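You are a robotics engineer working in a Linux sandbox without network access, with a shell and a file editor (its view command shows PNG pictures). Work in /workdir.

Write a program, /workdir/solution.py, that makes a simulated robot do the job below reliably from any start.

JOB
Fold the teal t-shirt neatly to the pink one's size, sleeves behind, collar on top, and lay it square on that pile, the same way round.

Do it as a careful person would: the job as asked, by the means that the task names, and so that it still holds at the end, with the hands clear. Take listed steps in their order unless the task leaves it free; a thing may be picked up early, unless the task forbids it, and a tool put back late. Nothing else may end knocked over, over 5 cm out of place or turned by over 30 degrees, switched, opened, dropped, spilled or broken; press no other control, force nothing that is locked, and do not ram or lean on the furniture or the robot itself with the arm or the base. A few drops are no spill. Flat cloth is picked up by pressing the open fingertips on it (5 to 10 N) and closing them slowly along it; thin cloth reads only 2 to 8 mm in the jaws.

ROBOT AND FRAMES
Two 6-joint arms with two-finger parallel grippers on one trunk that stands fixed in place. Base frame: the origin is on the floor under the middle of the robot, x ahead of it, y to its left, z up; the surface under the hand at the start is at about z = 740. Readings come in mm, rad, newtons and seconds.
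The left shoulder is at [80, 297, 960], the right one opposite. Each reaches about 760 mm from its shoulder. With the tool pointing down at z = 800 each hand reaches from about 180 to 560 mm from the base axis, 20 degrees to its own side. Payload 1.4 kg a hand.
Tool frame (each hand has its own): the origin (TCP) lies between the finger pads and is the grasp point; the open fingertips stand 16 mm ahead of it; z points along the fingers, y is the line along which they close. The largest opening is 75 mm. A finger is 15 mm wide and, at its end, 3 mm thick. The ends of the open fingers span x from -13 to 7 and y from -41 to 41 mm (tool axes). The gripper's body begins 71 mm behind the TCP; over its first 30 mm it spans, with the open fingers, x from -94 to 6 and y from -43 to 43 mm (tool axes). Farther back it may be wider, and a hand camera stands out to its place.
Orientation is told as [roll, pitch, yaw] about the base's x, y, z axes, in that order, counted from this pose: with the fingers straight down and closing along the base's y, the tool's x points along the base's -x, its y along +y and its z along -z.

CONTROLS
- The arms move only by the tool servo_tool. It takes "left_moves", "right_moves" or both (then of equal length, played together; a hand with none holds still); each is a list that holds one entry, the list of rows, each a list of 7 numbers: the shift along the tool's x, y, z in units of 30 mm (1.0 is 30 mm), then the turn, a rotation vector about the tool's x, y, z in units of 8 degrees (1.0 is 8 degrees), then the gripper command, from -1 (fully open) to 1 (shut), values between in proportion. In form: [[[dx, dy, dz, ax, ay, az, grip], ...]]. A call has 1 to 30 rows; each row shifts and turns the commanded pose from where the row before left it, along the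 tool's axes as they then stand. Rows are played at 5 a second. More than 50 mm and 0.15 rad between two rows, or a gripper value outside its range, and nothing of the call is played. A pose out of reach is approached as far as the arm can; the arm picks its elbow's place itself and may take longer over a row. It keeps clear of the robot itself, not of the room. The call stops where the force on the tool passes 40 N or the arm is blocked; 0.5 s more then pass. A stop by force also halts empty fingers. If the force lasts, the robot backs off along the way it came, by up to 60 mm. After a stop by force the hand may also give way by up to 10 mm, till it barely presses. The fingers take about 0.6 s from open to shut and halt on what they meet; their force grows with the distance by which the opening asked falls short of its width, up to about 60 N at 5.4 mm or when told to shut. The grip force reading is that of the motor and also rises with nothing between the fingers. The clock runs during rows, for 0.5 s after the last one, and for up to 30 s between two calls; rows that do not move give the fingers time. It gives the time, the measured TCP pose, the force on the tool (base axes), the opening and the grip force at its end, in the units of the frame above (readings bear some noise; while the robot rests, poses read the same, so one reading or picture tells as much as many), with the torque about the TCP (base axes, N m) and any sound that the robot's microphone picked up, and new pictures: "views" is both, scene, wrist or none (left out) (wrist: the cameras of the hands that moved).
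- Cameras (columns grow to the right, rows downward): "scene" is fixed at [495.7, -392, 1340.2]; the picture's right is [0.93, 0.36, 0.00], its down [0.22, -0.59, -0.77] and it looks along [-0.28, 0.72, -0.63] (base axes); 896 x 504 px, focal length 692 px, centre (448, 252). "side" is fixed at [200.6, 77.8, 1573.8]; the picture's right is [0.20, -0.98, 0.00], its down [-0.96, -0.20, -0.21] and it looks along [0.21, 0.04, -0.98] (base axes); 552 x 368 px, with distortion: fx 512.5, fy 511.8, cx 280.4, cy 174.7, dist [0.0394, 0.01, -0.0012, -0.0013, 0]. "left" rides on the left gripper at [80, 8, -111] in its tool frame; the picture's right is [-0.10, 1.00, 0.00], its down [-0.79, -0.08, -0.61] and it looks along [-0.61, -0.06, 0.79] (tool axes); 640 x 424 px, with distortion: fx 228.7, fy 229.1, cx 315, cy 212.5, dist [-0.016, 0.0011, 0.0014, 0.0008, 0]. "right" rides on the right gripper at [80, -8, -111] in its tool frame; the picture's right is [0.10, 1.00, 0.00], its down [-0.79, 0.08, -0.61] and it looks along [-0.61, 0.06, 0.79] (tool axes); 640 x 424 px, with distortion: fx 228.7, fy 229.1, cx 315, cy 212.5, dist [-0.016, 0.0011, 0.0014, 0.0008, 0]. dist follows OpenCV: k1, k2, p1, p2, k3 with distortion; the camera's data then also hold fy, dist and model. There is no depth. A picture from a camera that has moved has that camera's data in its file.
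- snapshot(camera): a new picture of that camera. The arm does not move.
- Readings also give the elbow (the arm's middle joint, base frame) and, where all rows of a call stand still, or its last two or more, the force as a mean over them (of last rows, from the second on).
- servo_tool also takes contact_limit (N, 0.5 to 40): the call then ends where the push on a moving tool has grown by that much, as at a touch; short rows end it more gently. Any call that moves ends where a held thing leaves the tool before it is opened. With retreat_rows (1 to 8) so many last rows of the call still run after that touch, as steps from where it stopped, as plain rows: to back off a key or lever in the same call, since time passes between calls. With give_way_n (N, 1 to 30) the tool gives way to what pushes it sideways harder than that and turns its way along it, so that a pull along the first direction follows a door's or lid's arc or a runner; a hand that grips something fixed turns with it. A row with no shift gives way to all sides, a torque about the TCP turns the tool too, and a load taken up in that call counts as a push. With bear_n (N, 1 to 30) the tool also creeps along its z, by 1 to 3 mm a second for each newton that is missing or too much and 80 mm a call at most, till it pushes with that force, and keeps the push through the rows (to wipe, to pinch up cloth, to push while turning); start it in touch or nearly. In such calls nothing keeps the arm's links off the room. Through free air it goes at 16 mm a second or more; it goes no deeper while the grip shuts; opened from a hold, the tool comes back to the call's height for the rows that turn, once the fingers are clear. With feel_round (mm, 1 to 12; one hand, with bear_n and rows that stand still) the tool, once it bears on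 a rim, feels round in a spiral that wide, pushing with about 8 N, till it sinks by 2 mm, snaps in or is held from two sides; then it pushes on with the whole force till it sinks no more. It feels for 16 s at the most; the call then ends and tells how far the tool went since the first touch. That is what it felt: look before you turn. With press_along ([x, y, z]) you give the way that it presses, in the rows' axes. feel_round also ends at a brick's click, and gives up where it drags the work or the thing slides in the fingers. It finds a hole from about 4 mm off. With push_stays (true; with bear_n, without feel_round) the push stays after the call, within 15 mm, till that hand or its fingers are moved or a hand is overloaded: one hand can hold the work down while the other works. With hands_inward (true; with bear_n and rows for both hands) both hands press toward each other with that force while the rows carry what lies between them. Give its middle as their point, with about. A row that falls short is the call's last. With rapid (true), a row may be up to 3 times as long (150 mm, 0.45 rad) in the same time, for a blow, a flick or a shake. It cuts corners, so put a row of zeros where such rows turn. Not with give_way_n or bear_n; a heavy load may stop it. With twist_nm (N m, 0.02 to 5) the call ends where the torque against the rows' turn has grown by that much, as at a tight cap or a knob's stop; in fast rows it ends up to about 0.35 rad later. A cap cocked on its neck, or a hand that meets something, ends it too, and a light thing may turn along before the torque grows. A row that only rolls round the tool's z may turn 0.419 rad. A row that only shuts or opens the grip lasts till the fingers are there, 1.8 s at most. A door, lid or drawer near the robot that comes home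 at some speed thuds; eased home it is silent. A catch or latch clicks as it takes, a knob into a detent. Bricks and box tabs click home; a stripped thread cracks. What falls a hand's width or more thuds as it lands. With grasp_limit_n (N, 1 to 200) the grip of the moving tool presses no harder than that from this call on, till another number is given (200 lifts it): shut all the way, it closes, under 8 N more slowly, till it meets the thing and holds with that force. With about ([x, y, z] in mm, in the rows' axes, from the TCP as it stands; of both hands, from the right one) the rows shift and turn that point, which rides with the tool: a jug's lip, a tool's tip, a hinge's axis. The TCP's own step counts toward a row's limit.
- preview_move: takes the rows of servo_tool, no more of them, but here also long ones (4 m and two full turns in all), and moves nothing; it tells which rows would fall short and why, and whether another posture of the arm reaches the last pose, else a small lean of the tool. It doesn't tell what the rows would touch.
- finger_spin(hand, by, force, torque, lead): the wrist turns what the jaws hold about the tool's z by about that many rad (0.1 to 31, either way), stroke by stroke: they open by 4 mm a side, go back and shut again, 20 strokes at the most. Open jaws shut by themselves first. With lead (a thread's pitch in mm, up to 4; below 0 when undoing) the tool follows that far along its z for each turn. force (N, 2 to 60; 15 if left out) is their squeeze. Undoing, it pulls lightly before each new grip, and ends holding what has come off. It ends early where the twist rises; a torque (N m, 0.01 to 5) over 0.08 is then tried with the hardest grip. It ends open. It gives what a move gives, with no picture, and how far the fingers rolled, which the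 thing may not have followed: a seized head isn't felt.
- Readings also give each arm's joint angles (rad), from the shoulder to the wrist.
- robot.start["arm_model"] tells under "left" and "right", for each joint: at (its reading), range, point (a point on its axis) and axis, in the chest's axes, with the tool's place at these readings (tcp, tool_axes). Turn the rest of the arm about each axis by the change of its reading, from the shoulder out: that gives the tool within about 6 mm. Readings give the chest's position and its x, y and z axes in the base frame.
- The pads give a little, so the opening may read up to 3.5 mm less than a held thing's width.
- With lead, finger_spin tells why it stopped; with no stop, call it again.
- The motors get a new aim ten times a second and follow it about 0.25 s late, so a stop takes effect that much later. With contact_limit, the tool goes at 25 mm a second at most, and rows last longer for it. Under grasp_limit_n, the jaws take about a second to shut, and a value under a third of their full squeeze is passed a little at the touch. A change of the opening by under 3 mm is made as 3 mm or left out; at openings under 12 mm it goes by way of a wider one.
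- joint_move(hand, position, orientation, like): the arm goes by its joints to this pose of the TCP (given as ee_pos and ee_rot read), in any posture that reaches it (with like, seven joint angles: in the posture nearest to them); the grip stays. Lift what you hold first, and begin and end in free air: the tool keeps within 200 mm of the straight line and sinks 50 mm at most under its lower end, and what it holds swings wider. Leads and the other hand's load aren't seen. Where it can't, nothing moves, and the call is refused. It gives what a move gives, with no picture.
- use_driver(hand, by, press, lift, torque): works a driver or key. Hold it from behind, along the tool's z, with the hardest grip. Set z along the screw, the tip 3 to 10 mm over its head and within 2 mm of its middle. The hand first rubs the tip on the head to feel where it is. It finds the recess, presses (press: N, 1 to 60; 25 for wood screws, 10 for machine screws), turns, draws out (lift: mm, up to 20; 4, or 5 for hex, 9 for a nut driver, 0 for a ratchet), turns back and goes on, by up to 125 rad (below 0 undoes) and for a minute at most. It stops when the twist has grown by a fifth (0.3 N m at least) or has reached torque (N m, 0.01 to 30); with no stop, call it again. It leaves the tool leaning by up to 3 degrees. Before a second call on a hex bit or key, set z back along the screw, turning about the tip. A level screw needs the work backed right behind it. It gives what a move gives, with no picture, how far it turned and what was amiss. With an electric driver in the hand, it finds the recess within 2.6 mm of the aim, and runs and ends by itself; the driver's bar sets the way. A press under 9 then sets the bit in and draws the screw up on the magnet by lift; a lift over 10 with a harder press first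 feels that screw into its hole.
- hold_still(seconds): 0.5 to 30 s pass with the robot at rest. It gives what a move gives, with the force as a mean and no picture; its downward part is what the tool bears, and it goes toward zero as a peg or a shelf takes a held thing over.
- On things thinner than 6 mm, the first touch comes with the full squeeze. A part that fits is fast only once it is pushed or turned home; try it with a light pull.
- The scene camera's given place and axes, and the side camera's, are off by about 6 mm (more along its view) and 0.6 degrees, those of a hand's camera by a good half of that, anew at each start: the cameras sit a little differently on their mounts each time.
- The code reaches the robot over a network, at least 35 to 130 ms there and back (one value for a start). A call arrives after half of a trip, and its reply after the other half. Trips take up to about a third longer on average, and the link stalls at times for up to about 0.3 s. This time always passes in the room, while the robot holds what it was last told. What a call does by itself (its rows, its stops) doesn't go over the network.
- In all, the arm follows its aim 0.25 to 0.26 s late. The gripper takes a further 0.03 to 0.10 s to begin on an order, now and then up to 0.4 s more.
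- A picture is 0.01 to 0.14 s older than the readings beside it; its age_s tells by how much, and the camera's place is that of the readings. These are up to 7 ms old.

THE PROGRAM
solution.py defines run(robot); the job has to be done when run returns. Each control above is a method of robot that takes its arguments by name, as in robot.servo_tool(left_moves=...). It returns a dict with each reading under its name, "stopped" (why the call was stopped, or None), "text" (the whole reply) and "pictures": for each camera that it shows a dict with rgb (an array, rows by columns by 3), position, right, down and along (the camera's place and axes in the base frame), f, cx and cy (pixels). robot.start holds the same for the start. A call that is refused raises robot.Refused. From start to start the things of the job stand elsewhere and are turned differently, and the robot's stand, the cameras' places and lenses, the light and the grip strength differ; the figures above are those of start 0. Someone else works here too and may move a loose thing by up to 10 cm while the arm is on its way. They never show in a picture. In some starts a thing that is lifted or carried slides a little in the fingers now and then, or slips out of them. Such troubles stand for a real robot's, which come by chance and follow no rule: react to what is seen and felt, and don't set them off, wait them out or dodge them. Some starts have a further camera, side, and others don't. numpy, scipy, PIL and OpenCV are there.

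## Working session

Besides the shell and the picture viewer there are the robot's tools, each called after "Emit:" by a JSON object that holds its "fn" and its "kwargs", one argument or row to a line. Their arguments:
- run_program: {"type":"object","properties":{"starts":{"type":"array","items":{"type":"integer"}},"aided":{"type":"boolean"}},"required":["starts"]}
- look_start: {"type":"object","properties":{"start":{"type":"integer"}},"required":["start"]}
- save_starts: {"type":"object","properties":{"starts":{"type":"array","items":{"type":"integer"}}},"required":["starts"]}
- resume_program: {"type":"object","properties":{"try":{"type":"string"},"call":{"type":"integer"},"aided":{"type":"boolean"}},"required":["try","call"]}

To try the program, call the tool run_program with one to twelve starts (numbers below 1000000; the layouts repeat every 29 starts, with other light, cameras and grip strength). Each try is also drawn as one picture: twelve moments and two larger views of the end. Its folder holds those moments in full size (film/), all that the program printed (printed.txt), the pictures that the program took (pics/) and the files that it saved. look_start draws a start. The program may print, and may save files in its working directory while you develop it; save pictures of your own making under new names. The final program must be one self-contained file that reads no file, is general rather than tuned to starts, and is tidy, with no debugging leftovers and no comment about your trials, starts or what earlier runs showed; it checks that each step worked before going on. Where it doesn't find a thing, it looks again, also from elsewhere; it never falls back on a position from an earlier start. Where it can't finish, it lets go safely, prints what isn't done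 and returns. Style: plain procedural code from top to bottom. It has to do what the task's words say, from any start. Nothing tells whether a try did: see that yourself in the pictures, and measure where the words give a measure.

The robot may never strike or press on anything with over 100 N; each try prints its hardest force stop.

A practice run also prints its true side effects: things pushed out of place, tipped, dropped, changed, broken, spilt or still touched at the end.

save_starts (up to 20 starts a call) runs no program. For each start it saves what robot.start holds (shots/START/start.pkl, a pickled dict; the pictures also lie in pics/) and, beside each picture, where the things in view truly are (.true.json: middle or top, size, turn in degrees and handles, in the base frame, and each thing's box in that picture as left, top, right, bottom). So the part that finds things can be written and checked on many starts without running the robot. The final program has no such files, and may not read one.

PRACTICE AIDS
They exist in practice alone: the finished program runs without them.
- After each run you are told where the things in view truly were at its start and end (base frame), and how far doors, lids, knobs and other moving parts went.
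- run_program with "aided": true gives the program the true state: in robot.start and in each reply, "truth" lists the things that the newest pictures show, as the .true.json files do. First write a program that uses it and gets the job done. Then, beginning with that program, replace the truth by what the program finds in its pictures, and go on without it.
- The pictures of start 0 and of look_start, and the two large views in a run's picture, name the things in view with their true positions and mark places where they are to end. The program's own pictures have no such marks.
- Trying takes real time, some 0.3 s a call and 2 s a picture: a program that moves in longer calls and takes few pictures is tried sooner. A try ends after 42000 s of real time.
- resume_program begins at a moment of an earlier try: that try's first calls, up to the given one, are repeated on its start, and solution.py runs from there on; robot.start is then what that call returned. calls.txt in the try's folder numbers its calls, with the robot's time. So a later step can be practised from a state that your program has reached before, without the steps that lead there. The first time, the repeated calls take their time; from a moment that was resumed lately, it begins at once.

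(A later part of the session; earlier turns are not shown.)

```bash
cd /workdir; cat src/e_job.py; cat dev/x_dev.py dev/var.py
```

```text
# ---------------------------------------------------------------- looking for things

def look(rig, camera):
    """A new picture; that of a hand's camera with the known errors of the arm's readings taken out."""
    view = read_picture(rig['robot'].snapshot(camera=camera)['pictures'][camera], rig['cast'][camera])
    if camera not in HANDS:
        return view
    tip, axes = read_pose(rig, camera)
    view.update(pivot=tip, free=~gripper_mask(view, tip, axes, rig['now'][camera + '_grip_width']))
    shift, turn = misreading(rig, camera, tip, axes)
    return displaced(dict(view, position=view['position'] + axes @ rig['errors'][camera][9:]), turn, shift)


def overview(rig, hands, step=(0, 0)):
    rig['opening'].update({h: 22 for h in hands})
    glide(rig, [{h: OVERVIEW[h] + aim_at(step, 0, 0) for h in hands}])


def find_shirt(rig, doubt=1.0):
    """The frame of the shirt while it lies flat, as all the cameras that see it agree on it."""
    for step in ((0, 0), (70, 60), (20, -90)):
        overview(rig, HANDS, step)
        fits = [search_shirt(look(rig, h), OUTLINE, range(-40, 41, 10), doubt) for h in HANDS]
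        frames = [frame for frame, _, met in fits if met > 0.7]
        if frames:
            return np.mean(frames, axis=0)
    raise Trouble('I do not see the teal t-shirt lying flat')


def learn_errors(rig, hand, shirt):
    """The hand looks at the flat shirt from several sides. Its known shape tells by how much the arm's readings are off."""
    rig['errors'][hand] = np.zeros(len(ERROR_SIZES))
    spread, good = np.diag(ERROR_SIZES ** 2), 0
    for aim in [OVERVIEW[hand], *SURVEY[hand]]:
        glide(rig, [{hand: aim}])
        view = look(rig, hand)
        frame, lean = shirt, np.zeros(3)
        for _ in range(2):
            frame, more, met = match(leaned(view, lean), flat_rim(view), OUTLINE, frame, 30)
            lean += more
        if met > 0.75:
            turn = Rot.from_rotvec([0, 0, shirt[2] - frame[2]], degrees=True) * Rot.from_rotvec([*lean[:2], 0], degrees=True)
            twist = np.r_[turn.as_rotvec(degrees=True), place(shirt, within(frame, view['pivot'])) - view['pivot'][:2], lean[2]]
            effect = effects(hand, *read_pose(rig, hand))
            gain = spread @ effect.T @ np.linalg.inv(effect @ spread @ effect.T + np.diag(VIEW_NOISE ** 2))
            rig['errors'][hand] += gain @ twist
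            spread, good = spread - gain @ effect @ spread, good + 1
    glide(rig, [{hand: OVERVIEW[hand]}, {hand: ASIDE[hand]}])
    return good >= 3


def calibrate(rig):
    """Finds the flat shirt, and by it the errors of both arms' readings."""
    for _ in range(3):
        before = look(rig, 'scene')
        shirt = find_shirt(rig, 10)
        frame, _, met = match(before, flat_rim(before), OUTLINE, shirt, 2)
        if met > 0.35 and abs(frame[2] - shirt[2]) < 10 and np.linalg.norm(frame[:2] - shirt[:2]) < 50:
            shirt = np.r_[(place(frame, (200, 0)) + place(shirt, (200, 0))) / 2 - 200 * heading(frame[2]), frame[2]]
        glide(rig, [{RIGHT: ASIDE[RIGHT]}])
        if all([learn_errors(rig, h, shirt) for h in HANDS]) and not stirred(before, look(rig, 'scene')):
            return shirt
    raise Trouble('I could not get my bearings from the teal t-shirt')


def beside_pile(rig, middle):
    """The right hand's picture from where it has the whole pile in view."""
    glide(rig, [{RIGHT: aim_at((max(0.7 * middle[0] + 47, 250), middle[1] + 215), 1005, -4, -4)}])
    return look(rig, RIGHT)


def spot_pile(rig):
    """Roughly the middle of the pink shirt."""
    for step in ((0, 0), (110, -110), (0, -280)):
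        overview(rig, [RIGHT], step)
        view = look(rig, RIGHT)
        patch = largest_patch(view, view['pink'], PILE_RIM)
        if len(patch) > 4000:
            return patch.mean(0)
    raise Trouble('I do not see the pink t-shirt')


def find_pile(rig, middle):
    """The pink shirt's frame, size and outline; it is looked for first about the given middle."""
    for _ in range(4):
        view = beside_pile(rig, middle)
        patch = largest_patch(view, view['pink'], PILE_RIM)
        if len(patch) < 4000:
            middle = spot_pile(rig)
            continue
        frame, length, widths = measure(patch, 0)
        model = model_of(view, pile_rim(view), frame, PILE_RIM)
        model = model[(abs(model[:, :2]) < np.array([length, widths.max()]) / 2 + 12).all(1)]
        if len(np.unique(np.arctan2(model[:, 1], model[:, 0]) // 0.1)) > 53 and np.linalg.norm(frame[:2] - middle) < 20:
            return dict(frame=frame, length=length, width=widths.max(), model=model)
        middle = frame[:2]
    raise Trouble('I do not see the whole of the pink t-shirt')


# ---------------------------------------------------------------- the job

def pinch(rig, grips, least=1.2):
    """Pinches the cloth up at grips, (x, y, yaw, tilt) for each hand; tells whether it was there and is held."""
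    hands = list(grips)
    before = look(rig, 'scene')

    def over(height):
        return {h: aim_at((x, y), TABLE + height, yaw, tilt) for h, (x, y, yaw, tilt) in grips.items()}

    rig['opening'].update({h: PINCH for h in hands})
    glide(rig, [over(90), over(40)])
    if not stirred(before, look(rig, 'scene')):
        glide(rig, [over(17)], 100)
        for hand in hands:
            bear(rig, hand, [PINCH] * 8, 0.4)
        for hand in hands:
            bear(rig, hand, [*range(PINCH - 4, 7, -4), 0, 0, 0], 0.9)
        set_fingers(rig, hands, 0)
        shift(rig, hands, [(0, 0, 50)], watch=False)
        if all(holds(rig, h) and rig['now'][h + '_grip_width'] > least for h in hands):
            return True
        glide(rig, [over(22)], 100, watch=False)
        set_fingers(rig, hands, 22)
    shift(rig, hands, [(0, 0, 90)])
    return False


def take_middle(rig, shirt):
    """Both hands pinch the flat shirt half way up, near its sides."""
    def grip(hand, frame):
        spot, yaw = place(frame, (MIDDLE, SIDE[hand] * WIDE)), frame[2] + {LEFT: -80, RIGHT: 70}[hand]
        return (*spot, yaw, least_tilt(rig, hand, spot, yaw))

    for _ in range(4):
        glide(rig, [{h: aim_at(grip(h, shirt)[:2], TABLE + 130, *grip(h, shirt)[2:]) for h in HANDS}])
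        views = {h: look(rig, h) for h in HANDS}
        fits = {h: match(view, flat_rim(view), OUTLINE, shirt) for h, view in views.items()}
        if min(met for _, _, met in fits.values()) > 0.5 and pinch(rig, {h: grip(h, fits[h][0]) for h in HANDS}):
            return
        shirt = find_shirt(rig)
    raise Trouble('I could not pick up the shirt')


def halve(rig, crease):
    """Hangs the shirt from its middle and lays it down toward the robot, so that its lower half ends up behind."""
    def key(frame, u, height):
        return {h: aim_at(place(frame, (u, SIDE[h] * (WIDE + TAUT))), TABLE + height, frame[2] + {LEFT: -80, RIGHT: 70}[h], 5) for h in HANDS}

    middle = np.mean([fingertips(rig, h)[:2] for h in HANDS], axis=0)
    above = np.r_[place(crease, (MIDDLE + 12, 0)), crease[2]]
    start = np.r_[middle, crease[2]]
    glide(rig, [key(start + 0.15 * (above - start), 0, 170), key(start + 0.5 * (above - start), 0, 275), key(above, 0, 285)], 140)
    glide(rig, [key(crease, u, height) for u, height in ((MIDDLE + 5, 242), (170, 165), (98, 97), (20, 40), (0, 15))], 120)
    let_go(rig, HANDS, -15 * heading(crease[2]))


def take_side(rig, crease, fold):
    """Both hands pinch the halved shirt on its left fold line, the left one at the crease."""
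    for _ in range(4):
        glide(rig, [{LEFT: OVERVIEW[LEFT] - aim_at((20, 20), 0, 0), RIGHT: aim_at((330, -220), 980, 20)}])
        view = look(rig, LEFT)
        crease, _, met = match(view, flat_rim(view), HALVED_OUTLINE, crease)
        spot = place(crease, (SPAN[LEFT], fold))
        if pinch(rig, {LEFT: (*spot, crease[2] - 8, 4)}, 3.5):
            break
    else:
        raise Trouble('I could not pick up the halved shirt')
    glide(rig, [{LEFT: aim_at(spot, TABLE + 35, crease[2] - 8, 12, 55)}], 125)
    neck, yaw = np.r_[place(crease, (NECK - 8, 23)), crease[2] - 2], crease[2] + 25
    spot = place(neck, (SPAN[RIGHT] - NECK, fold))
    tilt = least_tilt(rig, RIGHT, spot, yaw)
    glide(rig, [{RIGHT: aim_at(spot - (0, 120), TABLE + 170, yaw, tilt)}])
    for _ in range(4):
        glide(rig, [{RIGHT: aim_at(spot - (0, 45), TABLE + 110, yaw, tilt)}])
        view = look(rig, RIGHT)
        found, _, met = match(view, flat_rim(view), COLLAR, neck, 0.3)
        spot = place(np.r_[found[:2], crease[2]], (SPAN[RIGHT] - NECK, fold + ASKEW))
        if met > 0.4 and pinch(rig, {RIGHT: (*spot, yaw, tilt)}, 3.5):
            return crease
    raise Trouble('I could not pick up the shoulder')


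def lay_on_pile(rig, crease, pile, fold):
    """Hangs the halved shirt from its left fold line and lays it on the pile to and fro, so that both sides end up behind."""
    near = -pile['length'] / 2 + AHEAD
    frame = pile['frame']
    along = {LEFT: near + SPAN[LEFT] - STRETCH / 2, RIGHT: near + SPAN[RIGHT] + STRETCH / 2}
    swing = next(v for v in range(-SWING, 0, 2) if np.linalg.norm(place(frame, (along[LEFT], v)) - MOUNT[LEFT][:2]) < REACH)
    x, y = place(frame, (along[LEFT], swing)) - MOUNT[LEFT][:2]
    inward = min(np.degrees(np.arccos(1 - (REACH - np.hypot(x, y)) / 300)), 30)
    stretched = (-inward / 2, np.degrees(np.arctan2(y, x)) + 90 - inward / 2, 90)
    high = {LEFT: (-8, 0, 82), RIGHT: (frame[2] + 25, 52, -15)}
    far = {LEFT: stretched, RIGHT: (frame[2] + 25, 48, -15)}
    back = {LEFT: (frame[2] - 8, 0, 62), RIGHT: (frame[2] + 25, 22, -20)}
    low = {LEFT: (frame[2] - 8, -5, 40), RIGHT: (frame[2] + 25, 12, -10)}

    def key(v, height, turns):
        return {h: aim_at(place(frame, (along[h], v)), PILE_TOP + height - SIDE[h] * RISE / 2 * min(height / 200, 1), *turns[h]) for h in HANDS}

    def between(way, turned, z):
        start, end = rig['aim'], key(LAND, 400, high)
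        return {h: np.r_[start[h][:2] + way * (end[h] - start[h])[:2], z, start[h][3:] + turned * (end[h] - start[h])[3:]] for h in HANDS}

    glide(rig, [between(0.05, 0.3, TABLE + 170), between(0.2, 0.8, TABLE + 350), between(0.45, 1, PILE_TOP + 400), between(1, 1, PILE_TOP + 400)], 125)
    turn = 2 * fold + TURN
    glide(rig, [key(LAND, 388, high), key(LAND - 8, 365, high), key(-25, 292, high), key(swing, 392 - LAND + swing, far), key(swing, turn - 22, far)], SPEED)
    glide(rig, [key(18, fold - 12, back), key(fold - 22, 35, low), key(fold - 7, 18, low)], SPEED)
    let_go(rig, HANDS, 22 * heading(frame[2] + 90))


def check_result(rig, pile):
    glide(rig, [{LEFT: aim_at((305, 50), 950, -12, 0, 20)}, {LEFT: OVERVIEW[LEFT]}])
    view = beside_pile(rig, pile['frame'][:2])
    patch = within(pile['frame'], largest_patch(view, view['teal'], PILE_TOP + 8))
    beyond = np.r_[patch.max(0), -patch.min(0)] - np.tile([pile['length'], pile['width']], 2) / 2
    print('beyond the far, left, near and right edge:', beyond.round())


def run(robot):
    rig = dict(robot=robot, now=robot.start, opening={h: 75 for h in HANDS}, aim={h: np.zeros(6) for h in HANDS},
               errors={h: np.zeros(len(ERROR_SIZES)) for h in HANDS},
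               cast={camera: colour_cast(picture) for camera, picture in robot.start['pictures'].items()})
    try:
        shirt = calibrate(rig)
        pile = find_pile(rig, spot_pile(rig))
        fold = (pile['width'] - NARROWER) / 2
        beside = max(place(pile['frame'], (u, pile['width'] / 2))[1] for u in (-120, 120)) + 185
        crease = np.array([298, np.clip(beside, -10, 30), 0])
        take_middle(rig, shirt)
        halve(rig, crease)
        crease = take_side(rig, crease, fold)
        lay_on_pile(rig, crease, pile, fold)
        check_result(rig, pile)
    except Trouble as trouble:
        print('Not done:', trouble)


# ---- dev logging (not part of the final program)
import os, time, traceback, sys, pickle
np.set_printoptions(precision=1, suppress=True, linewidth=200)
LOG = open('log.txt', 'w'); T0 = time.time(); N = [0]; RIG = []
def log(*a): LOG.write(' '.join(str(x) for x in a) + '\n'); LOG.flush()
def start_number(): return int(os.environ.get('DRY') or os.getcwd().split('start')[-1])
def stage():
    names = [f.name for f in traceback.extract_stack()]; names = names[names.index("run") + 2:] if 'run' in names else names
    return '/'.join(n for n in dict.fromkeys(names) if n not in ('stage', 'play', 'glide', 'match', 'run', 'look', 'logged', '<dictcomp>', 'servo_tool'))[:30]
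_play, _match, _look, _run, _measure, _stirred = play, match, look, run, measure, stirred
def true_teal(r):
    for t in r.get('truth', []):
        if 'teal' in t['name']: log('   TRUE', np.array(t['own_corners']).astype(int).tolist(), t['neck'], t['top_z'], 'wall %.0f' % (time.time() - T0))
def play(rig, rows, **kw):
    RIG[:] = [rig]
    st = stage(); extra = (st in SHOW) and 'bear_n' not in kw
    _play(rig, rows, **kw, **({'views': 'both'} if extra else {})); r = rig['now']; N[0] += 1
    for h in rows:
        log('%3d %-26s t=%.1f %s' % (N[0], st, r['clock'], h[0]), fingertips(rig, h), np.degrees(r[h + '_ee_rot']).round(), 'F', np.array(r[h + '_ft_force']).round(), 'w', r[h + '_grip_width'], r[h + '_grasp_force'], r['stopped'] or '')
    for l in r['text'].split('\n'):
        if 'reach' in l or 'sound' in l or 'left the' in l: log('   !!', l[:200])
    if extra:
        true_teal(r)
        if 'side' in rig['cast'] and st.startswith('lay_on_pile'): rig['robot'].snapshot(camera='side'); N[0] += 1
SHOW = ('lay_on_pile', 'halve', 'halve/let_go/shift', 'take_side/pinch/set_fingers')
def look(rig, camera):
    N[0] += 1; v = _look(rig, camera)
    if not os.environ.get('DRY'): pickle.dump({k: v[k] for k in ('lens', 'position', 'pivot', 'axes')}, open('view_%03d_%s.pkl' % (N[0], camera), 'wb'))
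    return v
def match(view, rim, model, frame, *a):
    r = _match(view, rim, model, frame, *a)
    if 'search' in [f.name[:6] for f in traceback.extract_stack()]: return r
    log('    match', stage(), 'frame', r[0], 'moved', r[0] - frame, 'lean', r[1], 'met %.2f' % r[2], len(rim[0])); return r
def stirred(a, b):
    log('    stirred', [int((~grown(~(a['teal'] & b['wood'] | a['wood'] & b['teal']), k)).sum()) for k in (0, 2, 4)]); return _stirred(a, b)
_search = search_shirt
def search_shirt(*a):
    r = _search(*a); log('    search', stage(), r[0], 'lean', r[1], 'met %.2f' % r[2]); return r
def measure(patch, near):
    r = _measure(patch, near); log('    measure', stage(), r[0], 'len %.0f' % r[1], r[2].round()); return r
def logged(f):
    def logged(rig, *a):
        r = f(rig, *a); log('  =', f.__name__, {k: v for k, v in r.items() if k != 'model'} if isinstance(r, dict) else r, rig['errors'] if f.__name__ == 'calibrate' else '', a[0] if f.__name__ == 'pinch' and print is None else ''); return r
    return logged
calibrate, find_pile = (logged(f) for f in (calibrate, find_pile))
_pinch = pinch
def pinch(rig, grips, *a):
    log('  grips', {h: np.array(g) for h, g in grips.items()}); return _pinch(rig, grips, *a)
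def run(robot):
    v = VAR.get(start_number(), {}); globals().update(v); log('VAR', v)
    _run(robot)
    if not os.environ.get('DRY'):
        rig = RIG[0]
        if not any(holds(rig, h) for h in HANDS) and 'PILE' in globals(): final_views(rig)
        for cam in ('scene', 'side'):
            if cam in robot.start['pictures']: true_teal(robot.snapshot(camera=cam))
_check = check_result
def check_result(rig, pile):
    globals()['PILE'] = pile; return _check(rig, pile)
def final_views(rig):
    f = PILE['frame']
    glide(rig, [{RIGHT: aim_at(place(f, (0, -25)), 1040, f[2] + 88, 0)}]); look(rig, RIGHT)
    glide(rig, [{RIGHT: aim_at((230, -540), 1000, 0, 0), LEFT: aim_at(place(f, (0, 190)), 900, f[2] - 90, 15)}]); look(rig, LEFT)
    glide(rig, [{LEFT: aim_at((300, 300), 1000, 0, 0)}])
VAR = {13: dict(), 21: dict(), 27: dict(), 1: dict(), 17: dict(), 22: dict(), 4: dict(STRETCH=10), 7: dict(STRETCH=10),
       8: dict(SPAN=dict(left=14, right=195)), 11: dict(SPAN=dict(left=2, right=195)), 12: dict(SPAN=dict(left=8, right=207)), 2: dict(SPAN=dict(left=8, right=183))}
```

View /tmp/top.png

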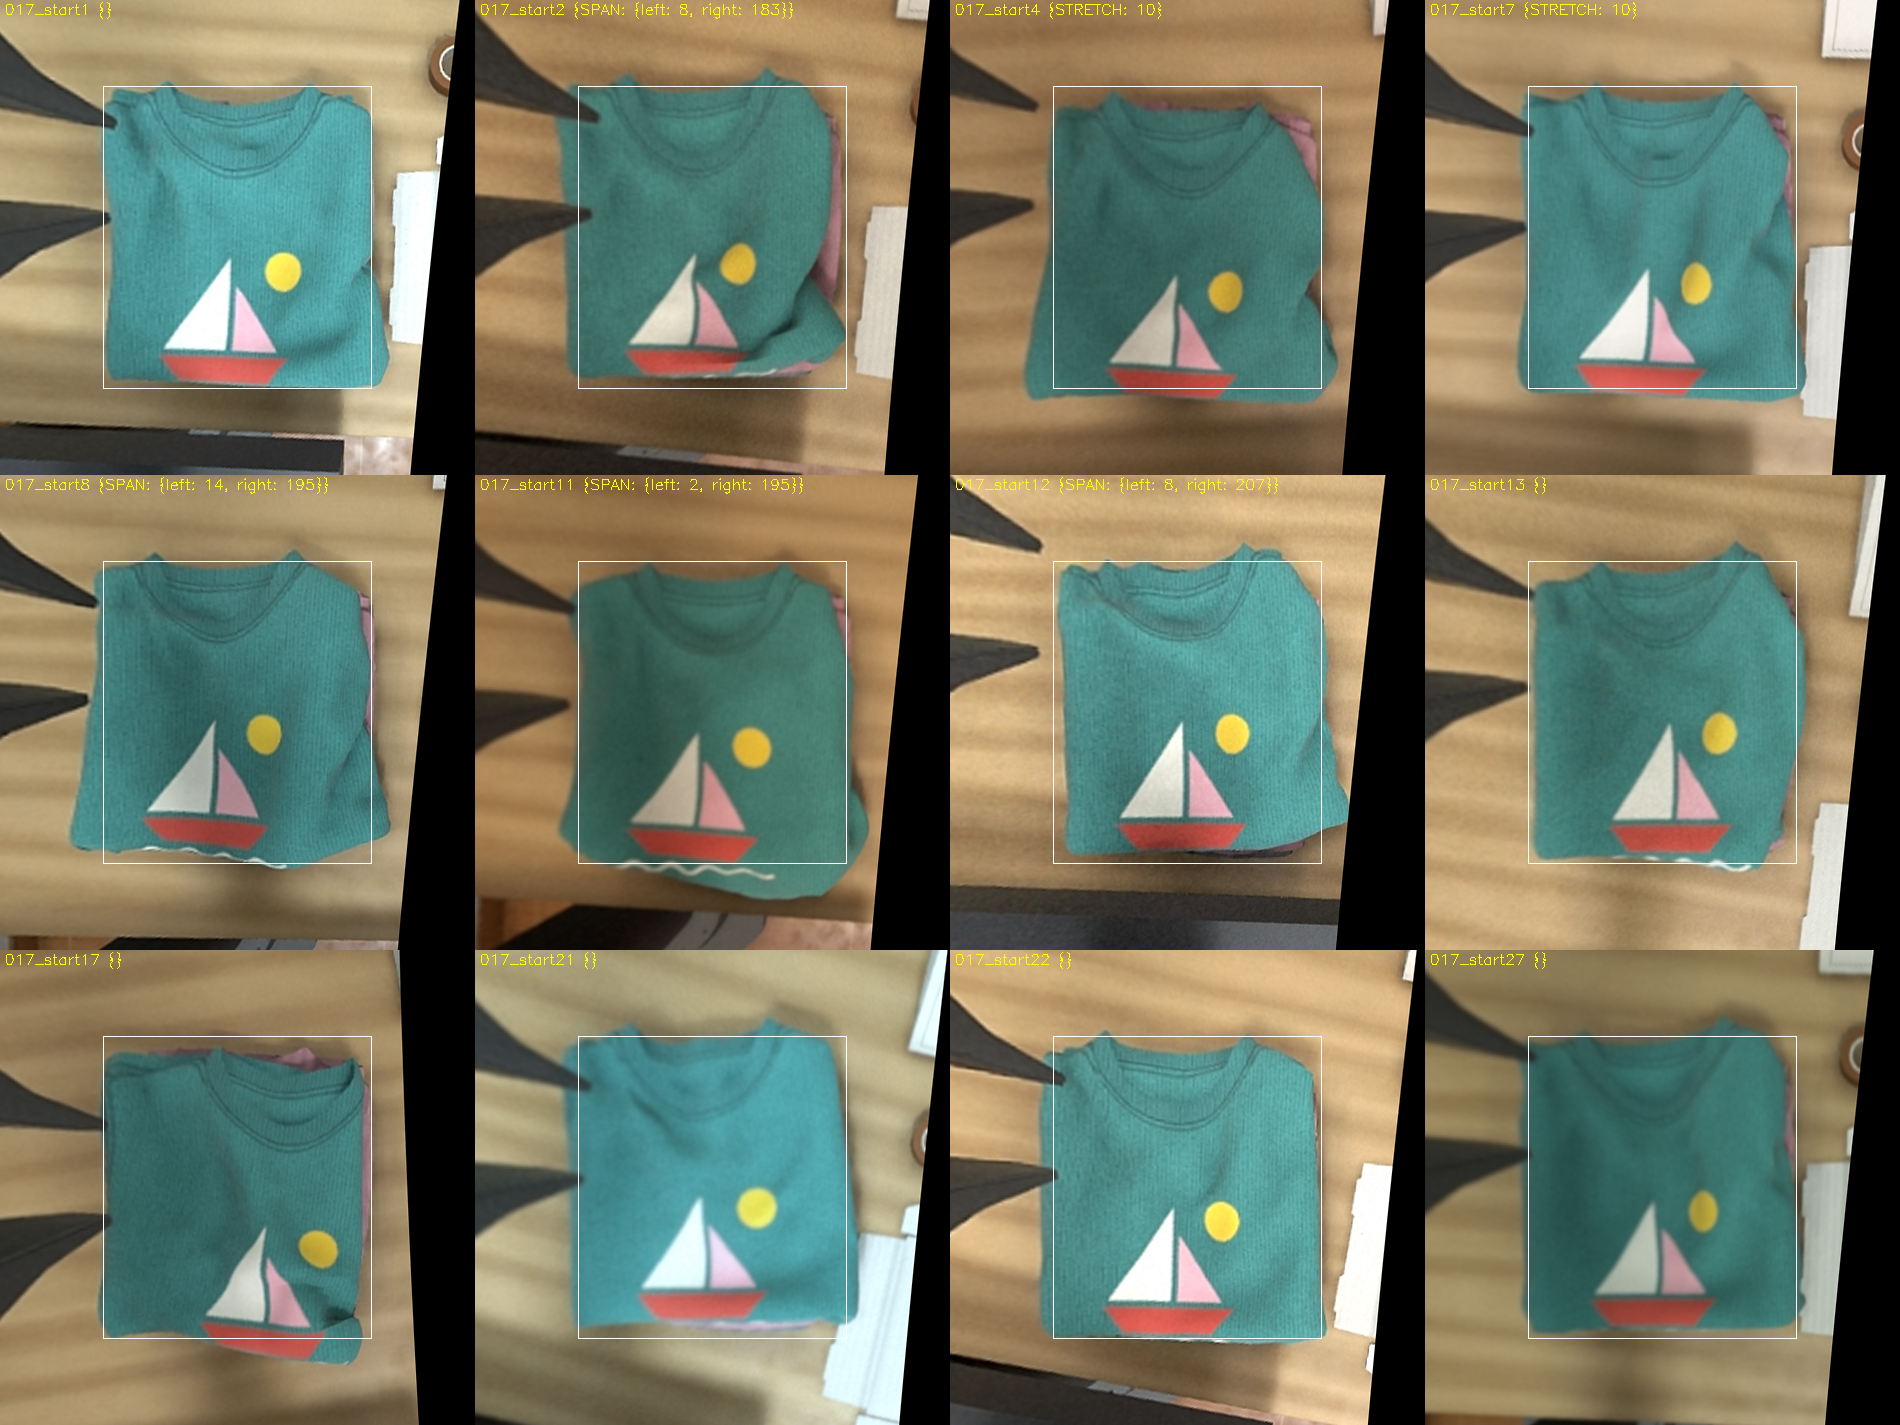

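```bash
cd /workdir; cat runs/017_start17/log.txt | cut -c1-220; cat /tmp/t.py /tmp/seq.py; ls runs/017_start17
```

```text
VAR {}
  2 calibrate/find_shirt/overview t=1.6 l [304.6 150.7 999.7] [ -1.  -1. -12.] F [-2.  1. -2.] w 21.6 0.1 
  2 calibrate/find_shirt/overview t=1.6 r [280.5 -99.5 998.9] [ 4. -1.  8.] F [2. 1. 2.] w 21.6 0.1 
    search calibrate/find_shirt/search_sh [216.4 134.7  -1.9] lean [-0.1  0.4 -5.6] met 1.00
    search calibrate/find_shirt/search_sh [211.6 153.8  -2.9] lean [-2.4  2.4 -1.7] met 1.00
    match calibrate frame [212.4 152.9  -1.4] moved [-1.6  8.7  1. ] lean [-0.5 -0.  -2.2] met 0.78 942
  5 calibrate                  t=6.0 r [ 262.8 -420.4  998.4] [ 0. -0.  0.] F [-4.  2. -2.] w 21.6 0.0 
  6 calibrate/learn_errors     t=6.9 l [ 306.1  150.2 1000.4] [ -1.  -1. -12.] F [ 1. -2.  2.] w 21.6 0.1 
    match calibrate/learn_errors frame [217.1 135.   -1.9] moved [  3.9 -11.8  -0.5] lean [ 0.   0.5 -5.4] met 1.00 860
    match calibrate/learn_errors frame [217.1 135.   -1.9] moved [ 0. -0.  0.] lean [-0. -0. -0.] met 1.00 860
  8 calibrate/learn_errors     t=10.0 l [364.  109.7 944.2] [ 2. 12. 58.] F [-1.  1. -0.] w 21.6 0.0 
    match calibrate/learn_errors frame [208.4 151.8  -1. ] moved [-4.7  5.   0.4] lean [ 0.8  0.1 -0.9] met 1.00 885
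    match calibrate/learn_errors frame [208.4 151.8  -1. ] moved [-0.  0. -0.] lean [0. 0. 0.] met 1.00 885
 10 calibrate/learn_errors     t=13.4 l [335.5 -10.8 970.6] [-75. -11.  72.] F [-0. -1.  2.] w 21.6 0.0 
    match calibrate/learn_errors frame [208.5 142.8  -0.5] moved [-4.7 -4.1  1. ] lean [ 0.9 -0.2 -1.7] met 1.00 802
    match calibrate/learn_errors frame [208.5 142.8  -0.4] moved [-0.  0.  0.] lean [ 0.  0. -0.] met 1.00 802
 12 calibrate/learn_errors     t=15.8 l [278.  171.  940.3] [-64.   2.  23.] F [-2. -2. -1.] w 21.6 0.0 
    match calibrate/learn_errors frame [210.6 148.   -1.4] moved [-2.6  1.2 -0. ] lean [-0.6  0.2  3.2] met 1.00 673
    match calibrate/learn_errors frame [210.6 148.   -1.4] moved [-0. -0.  0.] lean [-0.  0.  0.] met 1.00 673
 14 calibrate/learn_errors     t=20.9 l [ 402.8  284.3 1039.3] [ 74. -23. -80.] F [ 0. -0.  1.] w 21.6 0.1 
    match calibrate/learn_errors frame [221.7 155.3  -1.8] moved [ 8.6  8.5 -0.4] lean [ 0.4 -0.8  2.7] met 1.00 518
    match calibrate/learn_errors frame [222.7 156.2  -1.9] moved [ 1.   0.9 -0.1] lean [ 0.1 -0.1  0.1] met 1.00 518
 16 calibrate/learn_errors     t=24.3 l [458.2 284.9 936.6] [  0.   5. -91.] F [-5.  2. -3.] w 21.6 0.1 
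    match calibrate/learn_errors frame [206.  141.7  -2. ] moved [-7.1 -5.2 -0.6] lean [-1.1 -0.1 -3.7] met 1.00 905
    match calibrate/learn_errors frame [206.  141.6  -2. ] moved [-0. -0. -0.] lean [-0.  0. -0.] met 1.00 905
 18 calibrate/learn_errors     t=28.2 l [261.8 336.2 999. ] [ 1. -1. -1.] F [ 2. -2.  1.] w 21.6 0.0 
 19 calibrate/learn_errors     t=30.7 r [ 278.8 -102.3 1002.9] [ 4. -0.  8.] F [-2. -3. -4.] w 21.6 0.1 
    match calibrate/learn_errors frame [208.7 154.1  -2.7] moved [-4.5  7.3 -1.2] lean [-2.3  2.3 -0.6] met 1.00 592
    match calibrate/learn_errors frame [208.6 154.1  -2.7] moved [-0.1 -0.  -0. ] lean [-0.   0.   0.2] met 1.00 592
 21 calibrate/learn_errors     t=32.5 r [ 335.7 -131.5  923.5] [ 10.  12. -10.] F [-4. -2. -1.] w 21.6 0.1 
    match calibrate/learn_errors frame [215.4 145.4  -1.6] moved [ 2.3 -1.4 -0.2] lean [ 0.2 -0.  -1.8] met 1.00 901
    match calibrate/learn_errors frame [215.4 145.4  -1.6] moved [ 0. -0.  0.] lean [ 0. -0. -0.] met 1.00 901
 23 calibrate/learn_errors     t=35.9 r [313.1 128.1 985.3] [ 76. -12. -61.] F [-1. -4.  0.] w 21.6 0.0 
    match calibrate/learn_errors frame [214.3 153.5  -2.1] moved [ 1.2  6.7 -0.7] lean [ -1.5  -1.1 -11.4] met 1.00 481
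    match calibrate/learn_errors frame [214.2 154.1  -2.1] moved [-0.1  0.6 -0. ] lean [ 0.  -0.1 -0.5] met 1.00 481
 25 calibrate/learn_errors     t=40.9 r [265.1 -24.1 943.8] [-69. -19.  68.] F [ 1. -5.  0.] w 21.6 0.1 
    match calibrate/learn_errors frame [207.  140.1  -1. ] moved [-6.1 -6.7  0.4] lean [ 0.6 -0.7  7.6] met 0.99 782
    match calibrate/learn_errors frame [207.  140.1  -1. ] moved [-0. -0.  0.] lean [-0.  0.  0.] met 0.99 782
 27 calibrate/learn_errors     t=43.9 r [286.5 -43.5 908.9] [-5.  6. 77.] F [-3. -4. -2.] w 21.6 0.0 
    match calibrate/learn_errors frame [215.5 144.1  -1.2] moved [ 2.3 -2.7  0.2] lean [ 0.2 -0.2 -3.1] met 1.00 764
    match calibrate/learn_errors frame [215.5 144.1  -1.2] moved [ 0. -0.  0.] lean [-0. -0. -0.] met 1.00 764
 29 calibrate/learn_errors     t=48.3 r [ 261.8 -417.8  999.5] [-1. -2. -1.] F [-2.  3. -1.] w 21.6 0.0 
    stirred [0, 0, 0]
  = calibrate [213.2 146.8  -1.4] {'left': array([ 0.8,  0.2,  0.2,  0.3,  0.4,  0.5, -0.6,  4.9, -1.8,  1.4, -0.5,  2. ]), 'right': array([-0.4, -0.4,  1.7,  2.1,  0.2, -1.9, 15.3, 12.1, -2. , -6.1, -4.4, -3.2])} 
 31 spot_pile/overview         t=50.9 r [ 283.6 -105.1  998.8] [ 4. -2.  6.] F [2. 0. 0.] w 21.6 0.1 
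 33 find_pile/beside_pile      t=52.2 r [ 347.4  -86.1 1001.3] [ 7. -4. -5.] F [-4. -2. -2.] w 21.6 0.0 
    measure find_pile/measure [ 431.3 -308.2  -10.4] len 238 [196. 200. 204. 206. 208. 208. 210. 213. 214.]
  = find_pile {'frame': array([ 431.3, -308.2,  -10.4]), 'length': np.float64(238.0374651194947), 'width': np.float64(214.13077714507173)}  
 35 take_middle                t=55.3 l [465.5 294.9 873. ] [  1.   0. -81.] F [-3.  1. -1.] w 21.6 0.0 
 35 take_middle                t=55.3 r [454.8 -20.3 868.4] [-3. -6. 58.] F [-1. -1.  2.] w 21.6 0.1 
    match take_middle frame [209.7 146.2  -1.9] moved [-3.5 -0.6 -0.4] lean [-0.4  0.  -1.4] met 0.99 1050
    match take_middle frame [214.1 147.6  -0.9] moved [1.  0.8 0.5] lean [ 0.2  0.1 -3.2] met 1.00 1014
  grips {'left': array([464.6, 293. , -81.9,   0. ]), 'right': array([461.7, -11.2,  69.1,   0. ])}
 39 take_middle/pinch          t=57.1 l [467.4 294.2 781.4] [  1.   0. -82.] F [ 2. -1.  2.] w 41.6 0.0 
 39 take_middle/pinch          t=57.1 r [463.7 -12.1 781.8] [-2. -4. 68.] F [2. 1. 2.] w 41.6 0.0 
    stirred [23, 0, 0]
 41 take_middle/pinch          t=58.3 l [465.6 292.3 756.2] [  1.   0. -82.] F [ 2.  1. -0.] w 41.6 0.1 
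 41 take_middle/pinch          t=58.3 r [460.8 -13.  755.1] [-2. -3. 68.] F [ 4.  3. -1.] w 41.6 0.1 
 42 take_middle/pinch/bear     t=60.5 l [464.1 291.7 737.9] [  1.   0. -82.] F [ 2. -0.  4.] w 41.6 0.1 
 43 take_middle/pinch/bear     t=62.6 r [458.2 -13.7 738.9] [-2. -3. 68.] F [2. 2. 4.] w 41.6 0.0 
 44 take_middle/pinch/bear     t=65.8 l [467.  292.2 737.2] [  2.   0. -82.] F [ 3. -1.  9.] w 3.2 44.0 
 45 take_middle/pinch/bear     t=71.9 r [458.1 -11.2 737.6] [-2. -5. 68.] F [6. 5. 8.] w 3.0 60.3 
 46 take_middle/pinch/set_fingers t=72.9 l [466.7 293.  737.3] [  2.   1. -82.] F [ 2. -2.  8.] w 3.2 44.1 
 46 take_middle/pinch/set_fingers t=72.9 r [458.3 -12.2 737.1] [-3. -4. 68.] F [1. 1. 8.] w 3.0 60.0 
 47 take_middle/pinch/shift    t=74.0 l [457.6 293.2 765. ] [ -1.   0. -82.] F [ 4. -2. -2.] w 3.2 43.6 
 47 take_middle/pinch/shift    t=74.0 r [451.3 -16.  763. ] [-1. -3. 68.] F [-2. -1. -1.] w 3.0 59.7 
 48 halve                      t=77.7 l [ 559.3  161.1 1027.3] [ 23. -16. -85.] F [-7.  2. -5.] w 3.2 43.4 
 48 halve                      t=77.7 r [ 558.7 -151.5 1019.2] [-19. -20.  73.] F [-8. -2. -5.] w 3.0 60.4 
   TRUE [[535, 150, 795], [531, -154, 787], [544, -184, 863], [553, 178, 880]] [569.0, 3.0, 817.0] 1049.0 wall 889
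 49 halve                      t=82.0 l [311.  157.4 755.8] [  2.  -7. -80.] F [ 1. -2.  0.] w 3.2 43.9 
 49 halve                      t=82.0 r [ 307.  -152.4  755.9] [-3. -9. 68.] F [0. 1. 2.] w 3.0 59.9 
   TRUE [[510, 155, 742], [514, -159, 742], [440, -196, 746], [400, 204, 741]] [519.0, -5.0, 747.0] 789.0 wall 1027
 50 halve/let_go/set_fingers   t=83.2 l [308.3 161.3 754.2] [  2.  -6. -80.] F [ 1. -1. -0.] w 22.3 0.1 
 50 halve/let_go/set_fingers   t=83.2 r [ 304.8 -156.   754.8] [-3. -8. 68.] F [-0.  0.  0.] w 22.1 0.0 
 51 halve/let_go/shift         t=84.7 l [289.5 166.7 820.5] [  0.  -4. -80.] F [ 0.  1. -1.] w 22.3 0.1 
 51 halve/let_go/shift         t=84.7 r [ 287.1 -162.1  819.1] [-1. -7. 68.] F [ 0. -0. -2.] w 22.1 0.0 
   TRUE [[510, 155, 742], [517, -157, 742], [438, -199, 746], [396, 203, 741]] [520.0, -8.0, 747.0] 785.0 wall 1099
 52 take_side                  t=87.5 l [ 285.3  128.7 1002.7] [ -1.  -2. -13.] F [-1.  2. -2.] w 22.3 0.1 
 52 take_side                  t=87.5 r [ 329.  -216.9  981.2] [ 0. -4. 19.] F [-3. -1. -3.] w 22.1 0.0 
    match take_side frame [289.8  30.4   0.1] moved [-8.2 26.5  0.1] lean [-0.  -0.1  0.5] met 0.39 524
  grips {'left': array([297.6, 135.5,  -7.9,   4. ])}
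 55 take_side/pinch            t=89.8 l [295.3 136.3 781.2] [ 0. -5. -8.] F [ 0. -0.  2.] w 42.3 0.0 
    stirred [0, 0, 0]
 57 take_side/pinch            t=91.0 l [298.  134.8 756.6] [-0. -5. -8.] F [-0. -1.  1.] w 42.3 0.1 
 58 take_side/pinch/bear       t=93.1 l [297.2 136.6 740.5] [-0. -5. -8.] F [-0. -1.  6.] w 42.3 0.1 
 59 take_side/pinch/bear       t=96.3 l [297.  138.8 740.2] [-0. -6. -8.] F [1. 1. 9.] w 3.9 46.6 
 60 take_side/pinch/set_fingers t=97.2 l [297.  138.8 740.2] [-0. -6. -8.] F [ 0. -1.  9.] w 3.9 46.4 
   TRUE [[512, 161, 742], [511, -164, 742], [427, -198, 745], [386, 204, 741]] [516.0, 1.0, 747.0] 783.0 wall 1375
 61 take_side/pinch/shift      t=98.4 l [290.3 142.7 776.2] [ 1. -4. -8.] F [ 0.  0. -0.] w 3.9 46.3 
 62 take_side                  t=100.8 l [300.  136.6 777.5] [-54.  -8.   2.] F [ 0. -1. -1.] w 3.7 44.8 
 63 take_side                  t=102.9 r [481.1  34.7 907.8] [  3. -32.  22.] F [-4. -4. -1.] w 22.1 0.0 
 64 take_side                  t=104.3 r [482.8 119.4 850.4] [  3. -33.  22.] F [-4. -5. -0.] w 22.1 0.1 
    match take_side frame [518.   64.5  -0. ] moved [ 5.3 10.6  1.9] lean [-0. -0.  0.] met 0.44 517
  grips {'right': array([481.8, 169.5,  25.1,  29. ])}
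 67 take_side/pinch            t=106.1 r [478.7 162.4 776.4] [  5. -35.  21.] F [ 4.  6. -1.] w 42.1 0.0 
    stirred [0, 0, 0]
 69 take_side/pinch            t=107.5 r [482.3 168.5 757.2] [  5. -35.  21.] F [-4. -5.  1.] w 42.1 0.0 
 70 take_side/pinch/bear       t=109.6 r [482.8 167.9 746.4] [  7. -38.  20.] F [1. 2. 4.] w 42.1 0.1 
 71 take_side/pinch/bear       t=112.4 r [481.3 166.  745.8] [  9. -43.  18.] F [2. 2. 6.] w 4.6 36.9 
 72 take_side/pinch/set_fingers t=113.3 r [481.2 166.  745.5] [  9. -43.  18.] F [1. 1. 6.] w 4.6 37.1 
   TRUE [[502, 180, 742], [518, -144, 742], [426, -198, 745], [380, 207, 741]] [513.0, 34.0, 747.0] 795.0 wall 2036
 73 take_side/pinch/shift      t=114.5 r [459.9 144.8 753.6] [  2. -29.  24.] F [-5. -7.  0.] w 4.6 37.2 
 74 lay_on_pile                t=121.1 l [ 345.  -192.8 1181.2] [-83.   0.  -8.] F [-4.  4. -3.] w 3.7 44.6 
 74 lay_on_pile                t=121.1 r [ 531.8 -228.8 1180. ] [ 26. -52.  -6.] F [-6.  2. -5.] w 4.4 36.7 
   TRUE [[553, -220, 1177], [516, -242, 865], [410, -268, 798], [471, -200, 1071]] [538.0, -247.0, 1054.0] 1191.0 wall 2422
 76 lay_on_pile                t=124.7 l [ 315.9 -355.3  983.2] [-91.   0.  -9.] F [-4.  7.  0.] w 3.5 44.4 
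 76 lay_on_pile                t=124.7 r [ 501.3 -388.9  977. ] [ 23. -48.  -3.] F [-1. -0.  1.] w 4.4 36.5 
   TRUE [[528, -380, 974], [500, -298, 794], [401, -238, 783], [444, -361, 871]] [509.0, -402.0, 853.0] 989.0 wall 2586
 78 lay_on_pile                t=128.0 l [ 344.1 -197.9  801.5] [-44.  -1. -23.] F [-8.  5.  0.] w 3.5 44.3 
 78 lay_on_pile                t=128.0 r [ 527.1 -228.8  798.4] [ 11. -14.  11.] F [-3. -0. -1.] w 4.4 36.2 
   TRUE [[546, -225, 780], [499, -292, 789], [401, -238, 782], [458, -314, 791]] [515.0, -359.0, 790.0] 840.0 wall 2769
 80 lay_on_pile/let_go/set_fingers t=133.9 l [ 343.5 -196.6  801.2] [-43.  -0. -23.] F [-2.  2.  1.] w 22.3 0.0 
 80 lay_on_pile/let_go/set_fingers t=133.9 r [ 531.6 -228.2  798.7] [ 11. -15.  11.] F [-1. -1.  1.] w 22.3 0.0 
 81 lay_on_pile/let_go/shift   t=135.6 l [ 346.4 -171.8  863.7] [-42.   1. -22.] F [-8.  7. -1.] w 22.3 0.0 
 81 lay_on_pile/let_go/shift   t=135.6 r [ 533.7 -206.3  861.9] [ 10. -15.  11.] F [-2. -0. -1.] w 22.3 0.1 
 82 check_result               t=138.1 l [305.3 147.3 997.8] [ -2.  -5. -12.] F [ 0. -0. -1.] w 22.3 0.1 
 83 check_result/beside_pile   t=140.1 r [ 352.3  -91.9 1006. ] [ 6. -4. -5.] F [1. 1. 2.] w 22.3 0.1 
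 85                            t=143.4 r [ 420.5 -331.5 1029.6] [-13.  -2.  76.] F [-1.  0. -1.] w 22.3 0.0 
 87                            t=147.0 r [ 231.6 -539.  1000.7] [-2. -3. -1.] F [-2.  4. -3.] w 22.3 0.1 
 87                            t=147.0 l [ 468.  -116.6  900.5] [  18.  -25. -107.] F [ 6. -5.  1.] w 22.3 0.0 
 89                            t=151.0 l [304.3 300.2 998.2] [ 0. -1. -1.] F [ 2. -1.  1.] w 22.3 0.1 
   TRUE [[546, -226, 776], [499, -292, 788], [401, -238, 782], [458, -314, 792]] [513.0, -362.0, 787.0] 837.0 wall 3111
   TRUE [[546, -226, 776], [499, -292, 788], [401, -238, 782], [458, -314, 792]] [513.0, -362.0, 787.0] 837.0 wall 3112
import sys; sys.path.insert(0,'/workdir/dev')
from off import *
ims=[]
for s in sys.argv[2].split(','):
    d=f'/workdir/runs/{sys.argv[1]}_start{s}'; pics=sorted(glob.glob(d+'/pics/*.png')); n=lambda p:p.split('/')[-1][:3]
    tri=[p[:-9] for p in pics if p.endswith('_left.png') and sum(n(q)==n(p) for q in pics)==3]
    for p in (solo(d,'left')[-2],solo(d,'right')[-3],tri[-4]+'_right.png',tri[-3]+'_left.png'):
        im=cv2.resize(cv2.imread(p),(480,318),interpolation=cv2.INTER_AREA); cv2.putText(im,s,(4,18),0,0.7,(0,255,255),2); ims.append(im)
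tiles(ims,4,'/tmp/a.png')
import sys; sys.path.insert(0,'/workdir/dev')
from off import *
b=sys.argv[1]; ims=[]
for s in sys.argv[2].split(','):
    d=f'/workdir/runs/{b}_start{s}'; pics=sorted(glob.glob(d+'/pics/*.png')); n=lambda p:p.split('/')[-1][:3]
    tri=[p[:-9] for p in pics if p.endswith('_left.png') and sum(n(q)==n(p) for q in pics)==3]
    for cam in sys.argv[3].split(','):
      for t in tri[-3:]:
        p=t+f'_{cam}.png'
        if cam=='side': p=d+'/pics/%03d_side.png'%(int(t[-3:])+1)
        im=cv2.imread(p)
        if im is None: im=np.zeros((424,640,3),np.uint8)
        im=im[:,:600] if cam=='scene' else im; im=cv2.resize(im,(630,420),interpolation=cv2.INTER_AREA); cv2.putText(im,s+cam,(4,18),0,0.7,(0,255,255),2); ims.append(im)
tiles(ims,3,'/tmp/a.png')
calls.txt
film
film.png
log.txt
pics
printed.txt
solution.py
view_001_scene.pkl
view_003_left.pkl
view_004_right.pkl
view_007_left.pkl
view_009_left.pkl
view_011_left.pkl
view_013_left.pkl
view_015_left.pkl
view_017_left.pkl
view_020_right.pkl
view_022_right.pkl
view_024_right.pkl
view_026_right.pkl
view_028_right.pkl
view_030_scene.pkl
view_032_right.pkl
view_034_right.pkl
view_036_left.pkl
view_037_right.pkl
view_038_scene.pkl
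view_040_scene.pkl
view_053_left.pkl
view_054_scene.pkl
view_056_scene.pkl
view_065_right.pkl
view_066_scene.pkl
view_068_scene.pkl
view_084_right.pkl
view_086_right.pkl
view_088_left.pkl
```

```bash
cd /workdir; python3 /tmp/t.py 017 17,21,4,11 ; cat dev/off.py | head -40; cat dev/land.py dev/fin.py
```

```text
"""offline access to a run's views"""
import sys,glob,re,pickle,json,ast; sys.path.insert(0,'/workdir/dev')
import vis, numpy as np, cv2
ns={}
for f in ('a_head','b_kin','c_move','d_see','e_job'): exec(open(f'/workdir/src/{f}.py').read(),ns)
globals().update({k:v for k,v in ns.items() if k[:2]!='__'})
np.set_printoptions(precision=1,suppress=True,linewidth=220)
def runs(b): return sorted(glob.glob(f'/workdir/runs/{b}_start*'),key=lambda d:int(d.split('start')[-1]))
def solo(d,cam):
    pics=sorted(glob.glob(d+'/pics/*.png')); n=lambda p:p.split('/')[-1][:3]
    return [p for p in pics if p.endswith(cam+'.png') and sum(n(q)==n(p) for q in pics)==1]
def get(path):
    d=path.split('/pics/')[0]; cam=path.split('_')[-1][:-4]
    c=vis.load(path); view=read_picture(c,colour_cast(vis.load(f'{d}/pics/000_{cam}.png')))
    k=solo(d,cam).index(path); v=pickle.load(open(sorted(glob.glob(f'{d}/view_*_{cam}.pkl'))[k],'rb'))
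    view.update(v); view['rgb']=cv2.undistort(c['rgb'],view['lens'],np.array(c.get('dist',np.zeros(5)),float)); return view
def trues(d):
    T=[]
    for l in open(d+'/log.txt'):
        m=re.match(r'\s+TRUE (\[\[.*?\]\]) (\[.*?\]) ',l)
        if m: T.append(np.array(ast.literal_eval(m[1])+[ast.literal_eval(m[2])]))
    return T
def logged(d,word): return [np.array(re.search(r'\[(.*?)\]',l)[1].split(),float) for l in open(d+'/log.txt') if word in l]
def tiles(ims,n,out):
    ims=ims+[ims[0]*0]*(-len(ims)%n); cv2.imwrite(out,np.vstack([np.hstack(ims[i:i+n]) for i in range(0,len(ims),n)]))
import sys,re,glob,ast,numpy as np
sys.path.insert(0,'/workdir/dev')
from vis import truth
np.set_printoptions(precision=0,suppress=True,linewidth=240)
def pile(s):
    t=[v for k,v in truth(s%29).items() if 'pink' in k][0]; return t
for d in sorted(glob.glob(f'/workdir/runs/{sys.argv[1]}_start*'),key=lambda d:int(d.split('start')[-1])):
    L=open(d+'/log.txt').read().split('\n'); T=[]
    for l in L:
        m=re.match(r'\s+TRUE (\[\[.*?\]\]) (\[.*?\]) ',l)
        if m: T.append(np.array(ast.literal_eval(m[1])+[ast.literal_eval(m[2])]))
    f=np.array(re.search(r"'frame': array\(\[(.*?)\]",[l for l in L if '= find_pile' in l][-1]).group(1).split(','),float)
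    a=np.radians(f[2]); R=np.array([[np.cos(a),-np.sin(a)],[np.sin(a),np.cos(a)]])
    w=lambda p:np.r_[(p[:2]-f[:2])@R,p[2]-781].round().astype(int).tolist()
    print(d.split('start')[-1],L[0][4:].replace("'",''),'| slvR',w(T[-5][2]),w(T[-4][2]),w(T[-1][2]),'hemR',w(T[-5][1]),w(T[-4][1]),w(T[-1][1]),'| hemL',w(T[-1][0]),'slvL',w(T[-1][3]),'neck',w(T[-1][4]))
"""final views of a batch: python3 dev/fin.py BATCH [which] ; which: top(-1 right) / beside(-2 right) / left"""
import sys, glob, pickle, re; sys.path.insert(0,'/workdir/dev')
from vis import *
def corrected(path):
    c=load(path); d=path.split('/pics/')[0]; cam=path.split('_')[-1][:-4]
    views=sorted(glob.glob(f'{d}/view_*_{cam}.pkl')); best=None
    for v in views:
        v=pickle.load(open(v,'rb')); e=np.linalg.norm(v['position']-c['position'])+100*np.abs(v['axes']-cam_axes(c)).max()
        if best is None or e<best[0]+1e-9: best=(e,v)
    if best and best[0]<45: v=best[1]; c=dict(c,position=v['position'],right=v['axes'][0],down=v['axes'][1],along=v['axes'][2])
    return c
def frame_of(d):
    l=[l for l in open(d+'/log.txt') if '= find_pile' in l][-1]; return np.array(re.search(r"'frame': array\(\[(.*?)\]",l).group(1).split(','),float)
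def view(path,f,z=795,R=190,s=0.8):
    c=corrected(path); a=np.radians(f[2]); U,V=np.meshgrid(np.arange(R,-R,-s),np.arange(R,-R,-s),indexing='ij')
    X=f[0]+U*np.cos(a)-V*np.sin(a); Y=f[1]+U*np.sin(a)+V*np.cos(a)
    uv=project(c,np.stack([X,Y,np.full_like(X,z)],-1)).astype(np.float32)
    im=np.ascontiguousarray(cv2.remap(c['rgb'],uv[...,0],uv[...,1],cv2.INTER_CUBIC)[:,:,::-1])
    cv2.rectangle(im,(int((R-107)/s),int((R-121)/s)),(int((R+107)/s),int((R+121)/s)),(255,255,255),1)
    cv2.putText(im,path.split('runs/')[-1].split('/pics')[0]+' '+open(path.split('/pics')[0]+'/log.txt').readline()[4:-1].replace("'",''),(4,14),0,0.5,(0,255,255),1); return im
def grid(ims,n,out):
    ims=ims+[ims[0]*0]*(-len(ims)%n); cv2.imwrite(out,np.vstack([np.hstack(ims[i:i+n]) for i in range(0,len(ims),n)]))
if __name__=='__main__':
    ds=sorted(glob.glob(f'/workdir/runs/{sys.argv[1]}_start*'),key=lambda d:int(d.split('start')[-1]))
    grid([view(sorted(glob.glob(d+'/pics/*_right.png'))[-1],frame_of(d)) for d in ds],4,'/tmp/top.png')
    def raw(d,cam,k,box):
        im=cv2.imread(sorted(glob.glob(d+f'/pics/*_{cam}.png'))[k])[box]; im=cv2.resize(im,None,fx=475/im.shape[1],fy=475/im.shape[1],interpolation=cv2.INTER_CUBIC); cv2.putText(im,d.split('/')[-1],(4,14),0,0.5,(0,255,255),1); return im
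    grid([raw(d,'left',-1,np.s_[0:300,100:540]) for d in ds],4,'/tmp/left.png')
    grid([raw(d,'right',-2,np.s_[20:300,0:320]) for d in ds],4,'/tmp/beside.png')
```

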